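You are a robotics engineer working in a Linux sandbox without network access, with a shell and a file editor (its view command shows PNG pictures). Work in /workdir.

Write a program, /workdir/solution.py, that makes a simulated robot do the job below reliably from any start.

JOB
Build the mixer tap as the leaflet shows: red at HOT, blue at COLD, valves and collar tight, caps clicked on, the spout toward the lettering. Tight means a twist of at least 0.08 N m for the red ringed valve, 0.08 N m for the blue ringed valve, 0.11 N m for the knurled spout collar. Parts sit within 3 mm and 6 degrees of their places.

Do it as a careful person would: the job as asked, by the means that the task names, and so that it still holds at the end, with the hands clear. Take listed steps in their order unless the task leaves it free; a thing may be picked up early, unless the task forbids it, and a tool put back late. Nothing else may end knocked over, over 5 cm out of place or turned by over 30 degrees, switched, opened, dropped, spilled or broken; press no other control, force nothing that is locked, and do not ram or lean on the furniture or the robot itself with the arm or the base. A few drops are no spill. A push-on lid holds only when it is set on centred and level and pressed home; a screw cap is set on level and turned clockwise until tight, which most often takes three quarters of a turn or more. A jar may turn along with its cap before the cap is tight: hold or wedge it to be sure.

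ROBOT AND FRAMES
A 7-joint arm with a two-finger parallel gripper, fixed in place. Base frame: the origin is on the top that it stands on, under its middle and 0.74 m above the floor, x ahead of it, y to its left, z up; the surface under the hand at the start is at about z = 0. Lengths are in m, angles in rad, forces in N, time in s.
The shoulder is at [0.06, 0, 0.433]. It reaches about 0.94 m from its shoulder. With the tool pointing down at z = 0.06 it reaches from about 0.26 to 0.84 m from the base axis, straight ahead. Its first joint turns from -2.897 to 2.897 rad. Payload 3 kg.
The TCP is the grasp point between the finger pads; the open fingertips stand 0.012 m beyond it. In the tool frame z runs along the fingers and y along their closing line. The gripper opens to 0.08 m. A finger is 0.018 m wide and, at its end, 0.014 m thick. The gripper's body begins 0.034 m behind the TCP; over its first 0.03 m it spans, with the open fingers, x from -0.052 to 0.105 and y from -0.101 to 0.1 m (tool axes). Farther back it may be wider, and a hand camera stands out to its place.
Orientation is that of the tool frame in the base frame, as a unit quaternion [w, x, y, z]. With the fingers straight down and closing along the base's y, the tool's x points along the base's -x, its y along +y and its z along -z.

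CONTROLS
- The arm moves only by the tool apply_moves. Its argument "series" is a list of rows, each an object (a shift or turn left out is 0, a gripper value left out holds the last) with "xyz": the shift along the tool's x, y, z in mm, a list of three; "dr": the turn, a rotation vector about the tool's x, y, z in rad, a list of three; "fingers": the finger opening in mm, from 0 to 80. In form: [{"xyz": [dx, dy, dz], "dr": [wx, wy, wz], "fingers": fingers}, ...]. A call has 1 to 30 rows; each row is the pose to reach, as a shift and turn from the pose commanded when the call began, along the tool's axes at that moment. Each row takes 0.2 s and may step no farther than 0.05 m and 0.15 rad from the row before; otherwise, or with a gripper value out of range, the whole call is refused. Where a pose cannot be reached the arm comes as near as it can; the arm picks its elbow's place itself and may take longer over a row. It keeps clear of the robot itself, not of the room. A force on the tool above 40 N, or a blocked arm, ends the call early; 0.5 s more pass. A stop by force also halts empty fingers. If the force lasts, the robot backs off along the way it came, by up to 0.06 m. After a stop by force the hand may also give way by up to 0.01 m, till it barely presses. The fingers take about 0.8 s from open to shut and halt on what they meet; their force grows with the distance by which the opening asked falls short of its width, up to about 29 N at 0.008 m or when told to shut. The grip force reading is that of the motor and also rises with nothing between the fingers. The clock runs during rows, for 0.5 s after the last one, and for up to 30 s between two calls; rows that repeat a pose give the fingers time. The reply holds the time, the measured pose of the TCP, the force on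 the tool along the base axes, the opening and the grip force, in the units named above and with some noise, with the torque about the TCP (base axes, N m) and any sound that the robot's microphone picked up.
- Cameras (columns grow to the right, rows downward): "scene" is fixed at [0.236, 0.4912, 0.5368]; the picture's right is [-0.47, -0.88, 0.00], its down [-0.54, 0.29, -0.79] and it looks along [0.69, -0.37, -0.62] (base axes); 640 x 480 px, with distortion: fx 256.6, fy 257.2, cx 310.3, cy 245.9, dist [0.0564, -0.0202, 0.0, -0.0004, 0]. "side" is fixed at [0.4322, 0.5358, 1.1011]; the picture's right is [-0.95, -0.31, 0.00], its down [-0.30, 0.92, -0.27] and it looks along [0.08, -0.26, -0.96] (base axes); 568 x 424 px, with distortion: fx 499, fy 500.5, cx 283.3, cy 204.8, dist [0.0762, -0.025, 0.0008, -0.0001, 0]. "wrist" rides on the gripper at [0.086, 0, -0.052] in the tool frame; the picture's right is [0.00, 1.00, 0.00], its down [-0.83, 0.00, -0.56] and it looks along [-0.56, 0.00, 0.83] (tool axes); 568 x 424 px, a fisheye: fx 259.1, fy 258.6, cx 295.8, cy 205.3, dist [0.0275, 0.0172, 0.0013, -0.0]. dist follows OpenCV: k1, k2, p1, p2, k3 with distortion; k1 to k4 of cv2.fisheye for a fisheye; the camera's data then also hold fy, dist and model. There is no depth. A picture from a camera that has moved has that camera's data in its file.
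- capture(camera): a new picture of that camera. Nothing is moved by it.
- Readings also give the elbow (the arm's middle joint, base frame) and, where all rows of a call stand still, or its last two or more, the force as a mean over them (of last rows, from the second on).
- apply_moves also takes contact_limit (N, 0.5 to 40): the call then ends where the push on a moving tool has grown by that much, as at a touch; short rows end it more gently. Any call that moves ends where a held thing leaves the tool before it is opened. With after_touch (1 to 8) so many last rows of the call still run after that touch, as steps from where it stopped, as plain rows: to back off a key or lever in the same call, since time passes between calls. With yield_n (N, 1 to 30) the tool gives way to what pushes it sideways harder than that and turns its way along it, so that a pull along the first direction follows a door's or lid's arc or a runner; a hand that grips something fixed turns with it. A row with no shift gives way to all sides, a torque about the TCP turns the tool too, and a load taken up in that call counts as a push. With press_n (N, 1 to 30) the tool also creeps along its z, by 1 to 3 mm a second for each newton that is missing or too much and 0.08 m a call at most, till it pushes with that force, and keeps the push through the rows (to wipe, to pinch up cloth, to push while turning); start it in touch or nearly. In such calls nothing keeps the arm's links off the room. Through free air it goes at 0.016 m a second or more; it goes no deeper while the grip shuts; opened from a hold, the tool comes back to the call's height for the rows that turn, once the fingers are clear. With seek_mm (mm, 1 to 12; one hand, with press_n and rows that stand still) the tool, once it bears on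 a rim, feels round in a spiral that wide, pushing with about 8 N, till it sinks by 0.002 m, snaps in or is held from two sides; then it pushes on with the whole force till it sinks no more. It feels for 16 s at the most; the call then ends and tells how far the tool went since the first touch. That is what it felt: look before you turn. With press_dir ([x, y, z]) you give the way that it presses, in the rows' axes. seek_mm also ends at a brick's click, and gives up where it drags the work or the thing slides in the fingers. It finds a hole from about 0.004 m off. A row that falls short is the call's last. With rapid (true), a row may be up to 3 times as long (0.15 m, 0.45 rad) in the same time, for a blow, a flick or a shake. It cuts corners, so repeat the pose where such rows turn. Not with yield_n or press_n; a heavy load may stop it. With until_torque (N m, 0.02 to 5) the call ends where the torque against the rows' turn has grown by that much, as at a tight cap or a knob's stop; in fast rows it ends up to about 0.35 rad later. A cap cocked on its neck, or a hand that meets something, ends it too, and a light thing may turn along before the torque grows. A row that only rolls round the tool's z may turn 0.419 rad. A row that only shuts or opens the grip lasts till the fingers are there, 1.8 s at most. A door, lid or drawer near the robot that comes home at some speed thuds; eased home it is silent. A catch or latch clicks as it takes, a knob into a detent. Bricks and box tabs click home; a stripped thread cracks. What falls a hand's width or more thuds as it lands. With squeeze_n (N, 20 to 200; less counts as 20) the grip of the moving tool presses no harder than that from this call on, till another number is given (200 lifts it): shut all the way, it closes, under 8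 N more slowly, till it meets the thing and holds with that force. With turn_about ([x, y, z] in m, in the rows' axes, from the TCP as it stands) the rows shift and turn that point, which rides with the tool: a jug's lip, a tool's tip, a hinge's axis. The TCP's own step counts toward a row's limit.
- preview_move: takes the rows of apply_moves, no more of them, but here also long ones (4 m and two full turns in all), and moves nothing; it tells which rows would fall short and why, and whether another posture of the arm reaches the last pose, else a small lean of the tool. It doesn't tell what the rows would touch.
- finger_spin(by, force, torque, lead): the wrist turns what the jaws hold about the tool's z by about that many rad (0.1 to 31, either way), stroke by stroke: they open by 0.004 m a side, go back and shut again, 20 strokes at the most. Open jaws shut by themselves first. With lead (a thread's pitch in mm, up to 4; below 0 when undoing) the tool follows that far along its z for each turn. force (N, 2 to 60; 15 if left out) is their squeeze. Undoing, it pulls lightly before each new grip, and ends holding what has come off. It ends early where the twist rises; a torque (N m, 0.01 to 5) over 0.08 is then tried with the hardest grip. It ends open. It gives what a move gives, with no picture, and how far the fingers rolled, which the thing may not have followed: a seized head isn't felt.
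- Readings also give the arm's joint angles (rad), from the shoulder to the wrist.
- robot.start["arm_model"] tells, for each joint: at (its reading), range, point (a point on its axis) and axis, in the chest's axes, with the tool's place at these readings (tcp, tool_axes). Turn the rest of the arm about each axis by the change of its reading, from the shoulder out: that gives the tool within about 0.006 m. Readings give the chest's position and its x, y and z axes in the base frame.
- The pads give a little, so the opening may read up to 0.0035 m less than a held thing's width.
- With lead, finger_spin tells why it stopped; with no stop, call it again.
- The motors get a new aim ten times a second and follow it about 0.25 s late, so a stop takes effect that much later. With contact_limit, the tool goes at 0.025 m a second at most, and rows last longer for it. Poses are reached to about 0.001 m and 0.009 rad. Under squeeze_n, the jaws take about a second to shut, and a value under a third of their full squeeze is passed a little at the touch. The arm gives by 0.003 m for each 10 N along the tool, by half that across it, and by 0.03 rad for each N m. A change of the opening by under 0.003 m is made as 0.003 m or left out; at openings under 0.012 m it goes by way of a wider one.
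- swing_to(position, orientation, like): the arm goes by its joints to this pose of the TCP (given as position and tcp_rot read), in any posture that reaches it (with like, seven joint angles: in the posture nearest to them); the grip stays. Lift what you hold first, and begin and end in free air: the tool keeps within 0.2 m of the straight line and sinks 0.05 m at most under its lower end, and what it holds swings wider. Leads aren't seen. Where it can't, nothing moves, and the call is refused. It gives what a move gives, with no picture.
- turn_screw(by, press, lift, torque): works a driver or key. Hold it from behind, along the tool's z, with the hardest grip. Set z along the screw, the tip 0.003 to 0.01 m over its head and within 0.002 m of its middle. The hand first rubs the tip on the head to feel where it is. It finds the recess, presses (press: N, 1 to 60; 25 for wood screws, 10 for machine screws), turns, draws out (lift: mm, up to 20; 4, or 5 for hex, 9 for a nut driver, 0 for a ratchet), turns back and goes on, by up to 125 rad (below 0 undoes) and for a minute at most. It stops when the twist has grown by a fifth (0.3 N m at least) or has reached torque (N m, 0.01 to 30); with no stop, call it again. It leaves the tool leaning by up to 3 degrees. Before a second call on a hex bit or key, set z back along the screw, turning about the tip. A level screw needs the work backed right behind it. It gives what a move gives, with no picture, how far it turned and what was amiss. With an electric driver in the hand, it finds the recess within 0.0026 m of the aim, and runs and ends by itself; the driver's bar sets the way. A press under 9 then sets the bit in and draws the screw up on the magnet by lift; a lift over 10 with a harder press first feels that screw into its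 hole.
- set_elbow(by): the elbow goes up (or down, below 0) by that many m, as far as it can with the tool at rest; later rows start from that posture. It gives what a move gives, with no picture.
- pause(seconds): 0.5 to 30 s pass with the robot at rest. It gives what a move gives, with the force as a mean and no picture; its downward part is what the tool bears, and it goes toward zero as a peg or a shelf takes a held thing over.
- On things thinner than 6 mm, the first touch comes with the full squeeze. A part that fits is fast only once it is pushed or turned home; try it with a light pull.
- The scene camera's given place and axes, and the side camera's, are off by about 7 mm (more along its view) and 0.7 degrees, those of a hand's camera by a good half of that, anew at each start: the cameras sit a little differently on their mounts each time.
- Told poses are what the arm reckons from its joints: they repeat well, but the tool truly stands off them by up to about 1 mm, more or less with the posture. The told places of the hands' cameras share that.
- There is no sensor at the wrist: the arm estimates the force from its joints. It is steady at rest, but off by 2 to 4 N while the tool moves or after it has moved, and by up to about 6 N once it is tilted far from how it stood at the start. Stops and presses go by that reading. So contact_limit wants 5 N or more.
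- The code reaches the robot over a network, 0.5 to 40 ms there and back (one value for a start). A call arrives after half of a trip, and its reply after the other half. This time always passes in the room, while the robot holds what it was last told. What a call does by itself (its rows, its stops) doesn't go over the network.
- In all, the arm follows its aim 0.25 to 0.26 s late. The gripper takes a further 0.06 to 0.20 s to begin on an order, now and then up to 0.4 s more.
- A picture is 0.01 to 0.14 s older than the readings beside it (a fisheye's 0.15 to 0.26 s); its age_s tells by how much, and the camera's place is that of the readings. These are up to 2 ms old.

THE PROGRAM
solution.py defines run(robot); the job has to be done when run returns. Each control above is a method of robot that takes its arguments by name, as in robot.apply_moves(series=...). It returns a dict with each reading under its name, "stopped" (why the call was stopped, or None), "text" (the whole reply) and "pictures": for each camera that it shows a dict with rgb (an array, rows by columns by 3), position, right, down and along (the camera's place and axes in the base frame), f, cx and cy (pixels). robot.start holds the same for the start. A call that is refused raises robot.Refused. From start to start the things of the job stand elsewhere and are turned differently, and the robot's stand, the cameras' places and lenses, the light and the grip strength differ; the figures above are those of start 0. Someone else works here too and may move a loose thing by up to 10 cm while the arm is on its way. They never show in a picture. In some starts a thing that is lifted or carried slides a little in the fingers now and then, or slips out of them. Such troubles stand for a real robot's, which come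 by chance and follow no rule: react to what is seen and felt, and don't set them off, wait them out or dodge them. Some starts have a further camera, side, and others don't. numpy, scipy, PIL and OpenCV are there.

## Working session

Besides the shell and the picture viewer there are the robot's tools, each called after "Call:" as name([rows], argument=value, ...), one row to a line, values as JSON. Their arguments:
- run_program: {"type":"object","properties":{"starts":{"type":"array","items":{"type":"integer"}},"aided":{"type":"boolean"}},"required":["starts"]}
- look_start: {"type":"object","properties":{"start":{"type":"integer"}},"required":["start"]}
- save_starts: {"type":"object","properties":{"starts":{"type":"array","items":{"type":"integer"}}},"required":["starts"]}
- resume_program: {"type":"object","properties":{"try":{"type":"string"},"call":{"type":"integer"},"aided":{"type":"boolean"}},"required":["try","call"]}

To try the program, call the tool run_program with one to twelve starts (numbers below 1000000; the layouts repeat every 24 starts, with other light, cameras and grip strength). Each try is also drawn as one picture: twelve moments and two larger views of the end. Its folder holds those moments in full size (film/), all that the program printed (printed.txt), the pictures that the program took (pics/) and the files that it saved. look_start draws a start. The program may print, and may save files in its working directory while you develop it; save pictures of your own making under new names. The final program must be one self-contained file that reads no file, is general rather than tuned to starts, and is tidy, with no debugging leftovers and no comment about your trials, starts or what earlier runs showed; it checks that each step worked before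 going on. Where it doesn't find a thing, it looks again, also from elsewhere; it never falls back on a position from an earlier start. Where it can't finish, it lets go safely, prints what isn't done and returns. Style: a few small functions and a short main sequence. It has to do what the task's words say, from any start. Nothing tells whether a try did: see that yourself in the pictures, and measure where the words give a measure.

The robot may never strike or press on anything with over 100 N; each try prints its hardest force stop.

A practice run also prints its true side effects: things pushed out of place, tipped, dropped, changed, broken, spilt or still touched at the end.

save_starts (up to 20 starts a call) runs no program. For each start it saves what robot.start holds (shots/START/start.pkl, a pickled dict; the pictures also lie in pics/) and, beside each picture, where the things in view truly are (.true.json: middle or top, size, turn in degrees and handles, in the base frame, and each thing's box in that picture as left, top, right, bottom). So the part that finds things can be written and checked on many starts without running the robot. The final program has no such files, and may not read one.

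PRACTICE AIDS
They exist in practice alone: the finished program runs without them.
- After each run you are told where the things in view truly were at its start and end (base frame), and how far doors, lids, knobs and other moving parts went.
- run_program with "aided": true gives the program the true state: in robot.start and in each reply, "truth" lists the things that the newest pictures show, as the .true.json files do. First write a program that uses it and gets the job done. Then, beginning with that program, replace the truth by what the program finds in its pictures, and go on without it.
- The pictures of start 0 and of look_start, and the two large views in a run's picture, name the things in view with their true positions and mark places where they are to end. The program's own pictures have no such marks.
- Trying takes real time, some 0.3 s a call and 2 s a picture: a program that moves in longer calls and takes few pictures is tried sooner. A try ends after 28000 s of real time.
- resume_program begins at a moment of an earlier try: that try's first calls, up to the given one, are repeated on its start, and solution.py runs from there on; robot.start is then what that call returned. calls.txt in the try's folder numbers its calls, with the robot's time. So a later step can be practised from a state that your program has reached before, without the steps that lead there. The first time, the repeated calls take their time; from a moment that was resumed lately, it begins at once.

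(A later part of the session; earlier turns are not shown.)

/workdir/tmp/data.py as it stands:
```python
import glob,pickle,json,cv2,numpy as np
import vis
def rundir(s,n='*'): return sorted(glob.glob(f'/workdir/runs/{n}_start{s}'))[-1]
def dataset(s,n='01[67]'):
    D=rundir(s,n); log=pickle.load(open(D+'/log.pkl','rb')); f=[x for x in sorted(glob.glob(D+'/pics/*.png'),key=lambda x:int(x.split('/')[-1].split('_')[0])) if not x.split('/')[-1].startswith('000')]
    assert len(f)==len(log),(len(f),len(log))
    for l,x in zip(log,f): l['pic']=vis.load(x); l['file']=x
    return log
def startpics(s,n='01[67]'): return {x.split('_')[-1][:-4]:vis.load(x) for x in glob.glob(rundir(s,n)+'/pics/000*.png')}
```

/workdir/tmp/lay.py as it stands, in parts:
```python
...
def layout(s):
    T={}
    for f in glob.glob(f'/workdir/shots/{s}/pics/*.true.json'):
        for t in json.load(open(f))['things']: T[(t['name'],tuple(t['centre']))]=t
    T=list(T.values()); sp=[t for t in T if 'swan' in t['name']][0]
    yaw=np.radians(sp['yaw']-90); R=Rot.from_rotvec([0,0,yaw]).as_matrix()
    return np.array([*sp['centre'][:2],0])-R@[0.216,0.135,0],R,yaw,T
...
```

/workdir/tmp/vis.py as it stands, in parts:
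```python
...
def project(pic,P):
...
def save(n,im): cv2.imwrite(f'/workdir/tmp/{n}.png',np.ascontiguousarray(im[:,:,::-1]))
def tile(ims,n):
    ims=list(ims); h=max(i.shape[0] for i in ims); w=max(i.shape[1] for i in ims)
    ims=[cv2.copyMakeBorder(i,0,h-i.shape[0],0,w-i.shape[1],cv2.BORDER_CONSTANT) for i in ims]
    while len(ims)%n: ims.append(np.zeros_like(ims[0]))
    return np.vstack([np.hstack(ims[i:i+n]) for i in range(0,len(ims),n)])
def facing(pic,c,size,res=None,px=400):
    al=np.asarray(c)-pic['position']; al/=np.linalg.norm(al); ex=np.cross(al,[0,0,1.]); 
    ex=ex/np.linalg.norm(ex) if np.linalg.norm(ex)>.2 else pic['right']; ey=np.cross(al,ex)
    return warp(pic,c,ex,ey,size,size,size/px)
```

View /workdir/tmp/a.png

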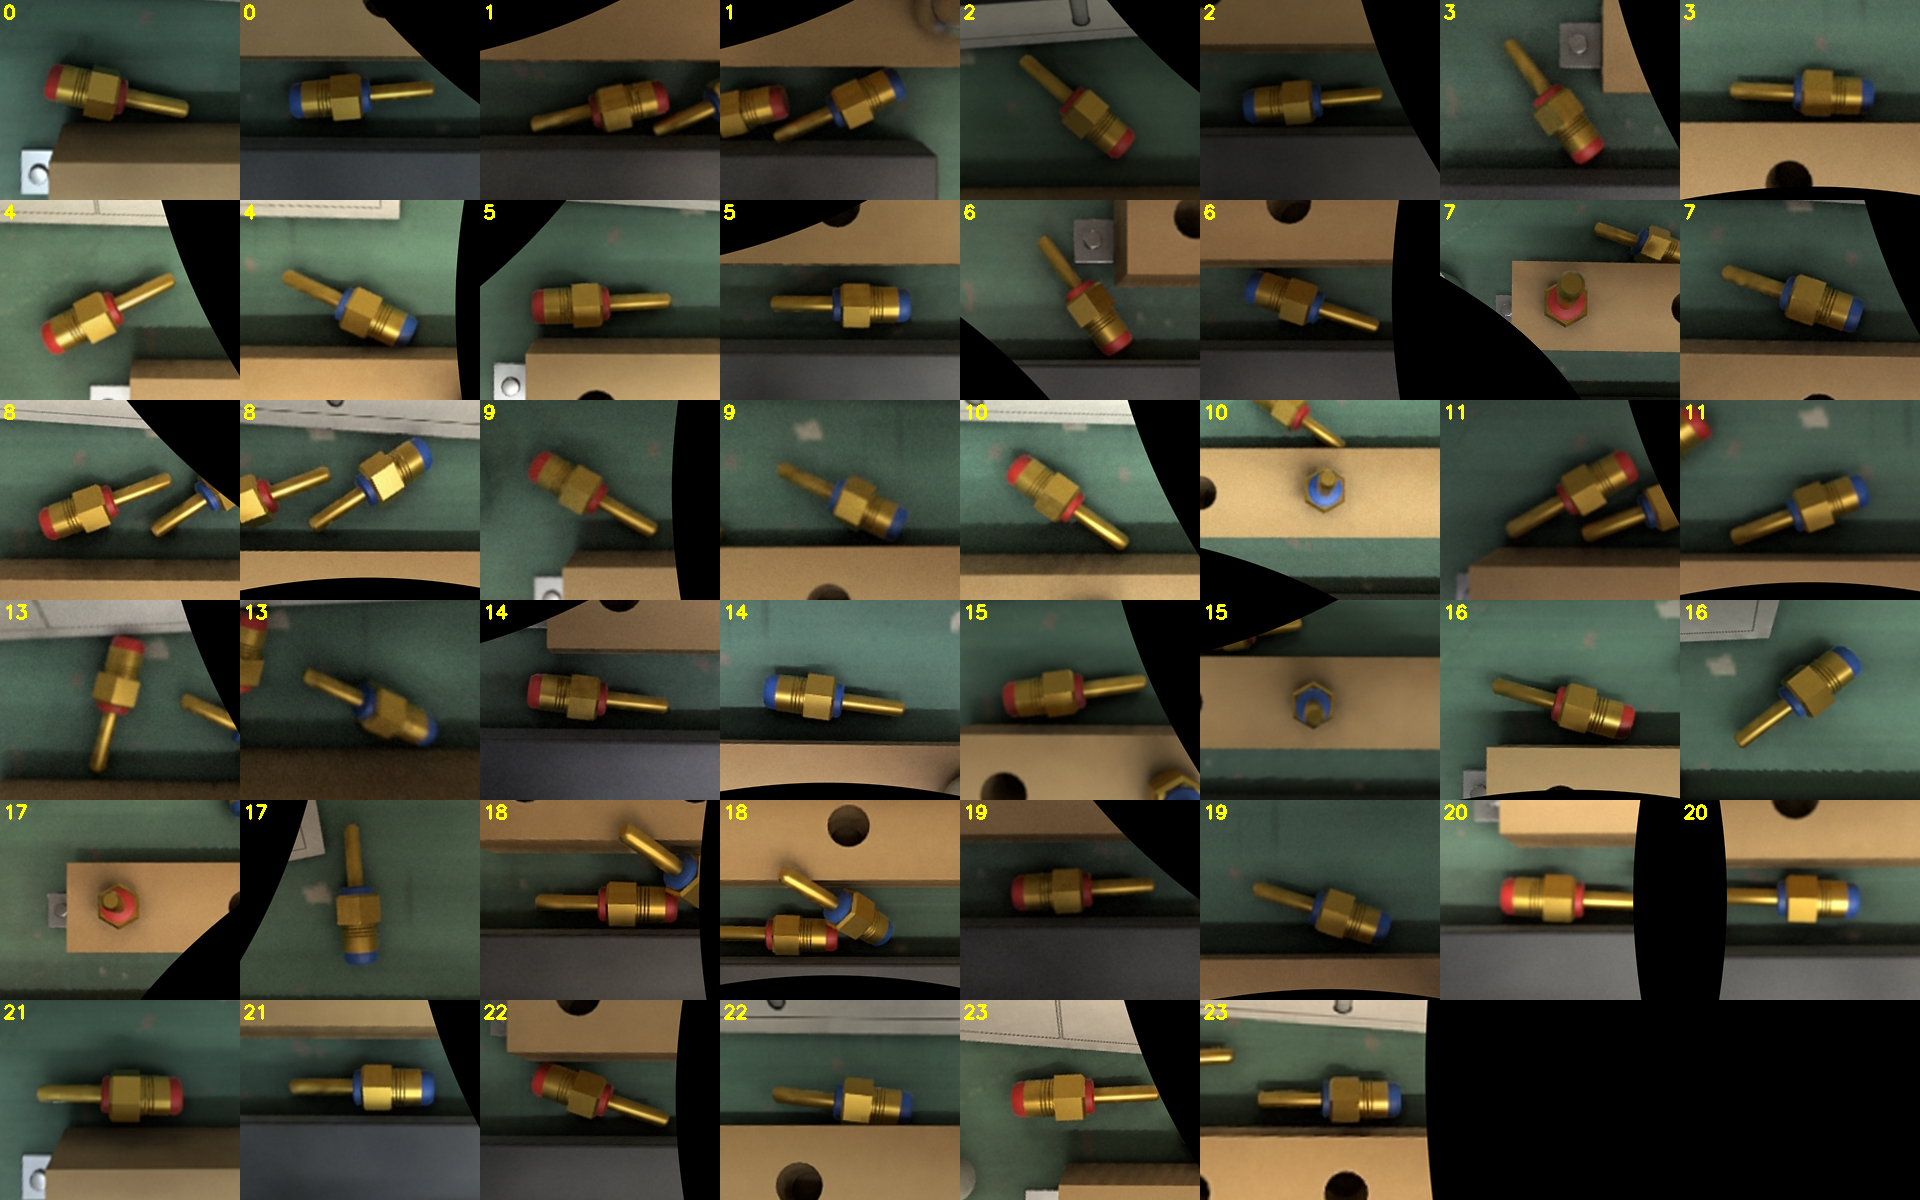

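```bash
cd /workdir/tmp && python3 - <<'E'
from data import *; import lay
import collections
S=collections.defaultdict(list)
for s in range(24,48):
    L=dataset(s); c,R,yaw,T=lay.layout(s-24)
    P={'reddot':[-114,-48,28],'bluedot':[66,-48,28],'plate':[0,-55,28],'wood':[90,135,36],'port':[-90,-15.5,74],'table':[-120,100,0]}
    P={k:[R@np.array(v)/1000+c] for k,v in P.items()}
    for t in T:
        n=t['name']; p=np.array(t['centre'])
        if 'cap' in n: P[n]=[p+[0,0,.006]]
        if 'ringed' in n and t['tilt']==90:
            a=np.radians(t['yaw']); d=np.array([np.sin(a),-np.cos(a),0]); P.setdefault('brass',[]).append(p-.009*d+[0,0,.008]); P[n[:4]+'nose']=[p-.0315*d+[0,0,.005]]
        if 'shroud' in n: P.setdefault('shroud',[]).append(p+[.011,0,.01])
    for l in L:
        if l['cam']!='wrist': continue
        p=l['pic']; im=cv2.GaussianBlur(p['rgb'].astype(np.float32),(0,0),1)+4; uv=np.log(im[...,[0,2]]/im[...,1:2])
        g=(uv[...,0]<-.12)&(uv[...,1]<-0.02)&(uv.sum(2)<-.25)&(uv[...,0]<uv[...,1]+.1); g[265:]=0
        if g.sum()<2000: continue
        ref=np.median(uv[g],0); lum=np.median(im[g][:,1]); S['ref'].append([*ref,lum/100])
        for k,v in P.items():
            for x in v:
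                u=vis.project(p,x)
                if 20<u[1]<255 and 80<u[0]<500 and np.linalg.norm(x-p['position'])<.25:
                    i,j=int(u[1]+.5),int(u[0]+.5); S[k].append([*(uv[i,j]-ref),im[i,j].max()/lum])
for k,v in S.items(): v=np.array(v); print(f'{k:16}',len(v),*[np.round(np.percentile(v[:,i],[3,25,50,75,97]),2) for i in range(3)])
E
```

```text
ref              533 [-0.31 -0.24 -0.22 -0.2  -0.17] [-0.24 -0.19 -0.17 -0.16 -0.1 ] [0.77 1.03 1.2  1.39 1.78]
bluedot          83 [-0.27 -0.    0.03  0.05  0.19] [0.22 0.5  0.55 0.59 0.76] [0.85 1.21 1.33 1.4  1.84]
brass            176 [0.22 0.44 0.48 0.51 0.66] [-1.3  -0.8  -0.7  -0.6  -0.18] [0.76 1.05 1.29 1.56 2.42]
bluenose         72 [-0.2  -0.07  0.04  0.36  0.5 ] [-0.73  0.02  0.33  0.61  0.72] [0.34 0.67 0.88 1.13 1.7 ]
reddot           72 [0.18 1.25 1.29 1.36 1.48] [0.01 0.05 0.08 0.09 0.21] [0.9  1.35 1.5  1.63 1.96]
port             75 [0.17 0.22 0.25 0.26 0.31] [0.07 0.11 0.13 0.19 0.24] [0.61 0.88 0.97 1.17 2.03]
plate            83 [0.23 0.24 0.25 0.26 0.34] [-0.32  0.12  0.13  0.14  0.15] [0.36 0.73 0.8  0.84 1.1 ]
wood             66 [0.41 0.43 0.44 0.46 0.47] [-0.26 -0.24 -0.23 -0.2  -0.17] [1.   1.22 1.5  1.75 1.99]
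red nose         98 [0.01 0.56 1.01 1.28 1.44] [-0.79 -0.33 -0.03  0.02  0.09] [0.4  0.82 1.13 1.4  1.88]
table            59 [0.   0.02 0.02 0.03 0.05] [-0.01  0.01  0.01  0.01  0.03] [0.62 0.87 0.99 1.09 1.24]
blue handle cap  36 [-0.23 -0.18 -0.14 -0.08 -0.  ] [0.58 0.65 0.69 0.72 0.74] [0.76 1.05 1.2  1.28 1.45]
shroud           84 [0.21 0.24 0.26 0.26 0.29] [0.06 0.08 0.09 0.12 0.19] [0.8  0.93 1.07 1.28 1.85]
red handle cap   47 [0.96 1.24 1.36 1.42 1.45] [-0.    0.02  0.05  0.07  0.11] [1.14 1.3  1.54 1.75 1.98]
```

```bash
cd /workdir/tmp
python3 - <<'E'
from data import *; import lay
ims=[]
for s in (25,29,33,35,41):
    L=dataset(s); T={}
    W=[l for l in L if l['cam']=='wrist']
    for n in ('shroud','cross','collar','bush','red handle'):
      for rng in (W[10:],W[:10]):
        c=[(np.linalg.norm(np.array(t['centre'])-l['pic']['position']),t['centre'],i) for i,l in enumerate(rng) for t in l['truth'] if n in t['name'] and vis.project(l['pic'],t['centre'])[1]<240]
        d,p,i=min(c); ims.append(vis.facing(rng[i]['pic'],p,.08,px=190))
vis.save('a',vis.tile(ims,10))
E
```

```text
(no output)
```

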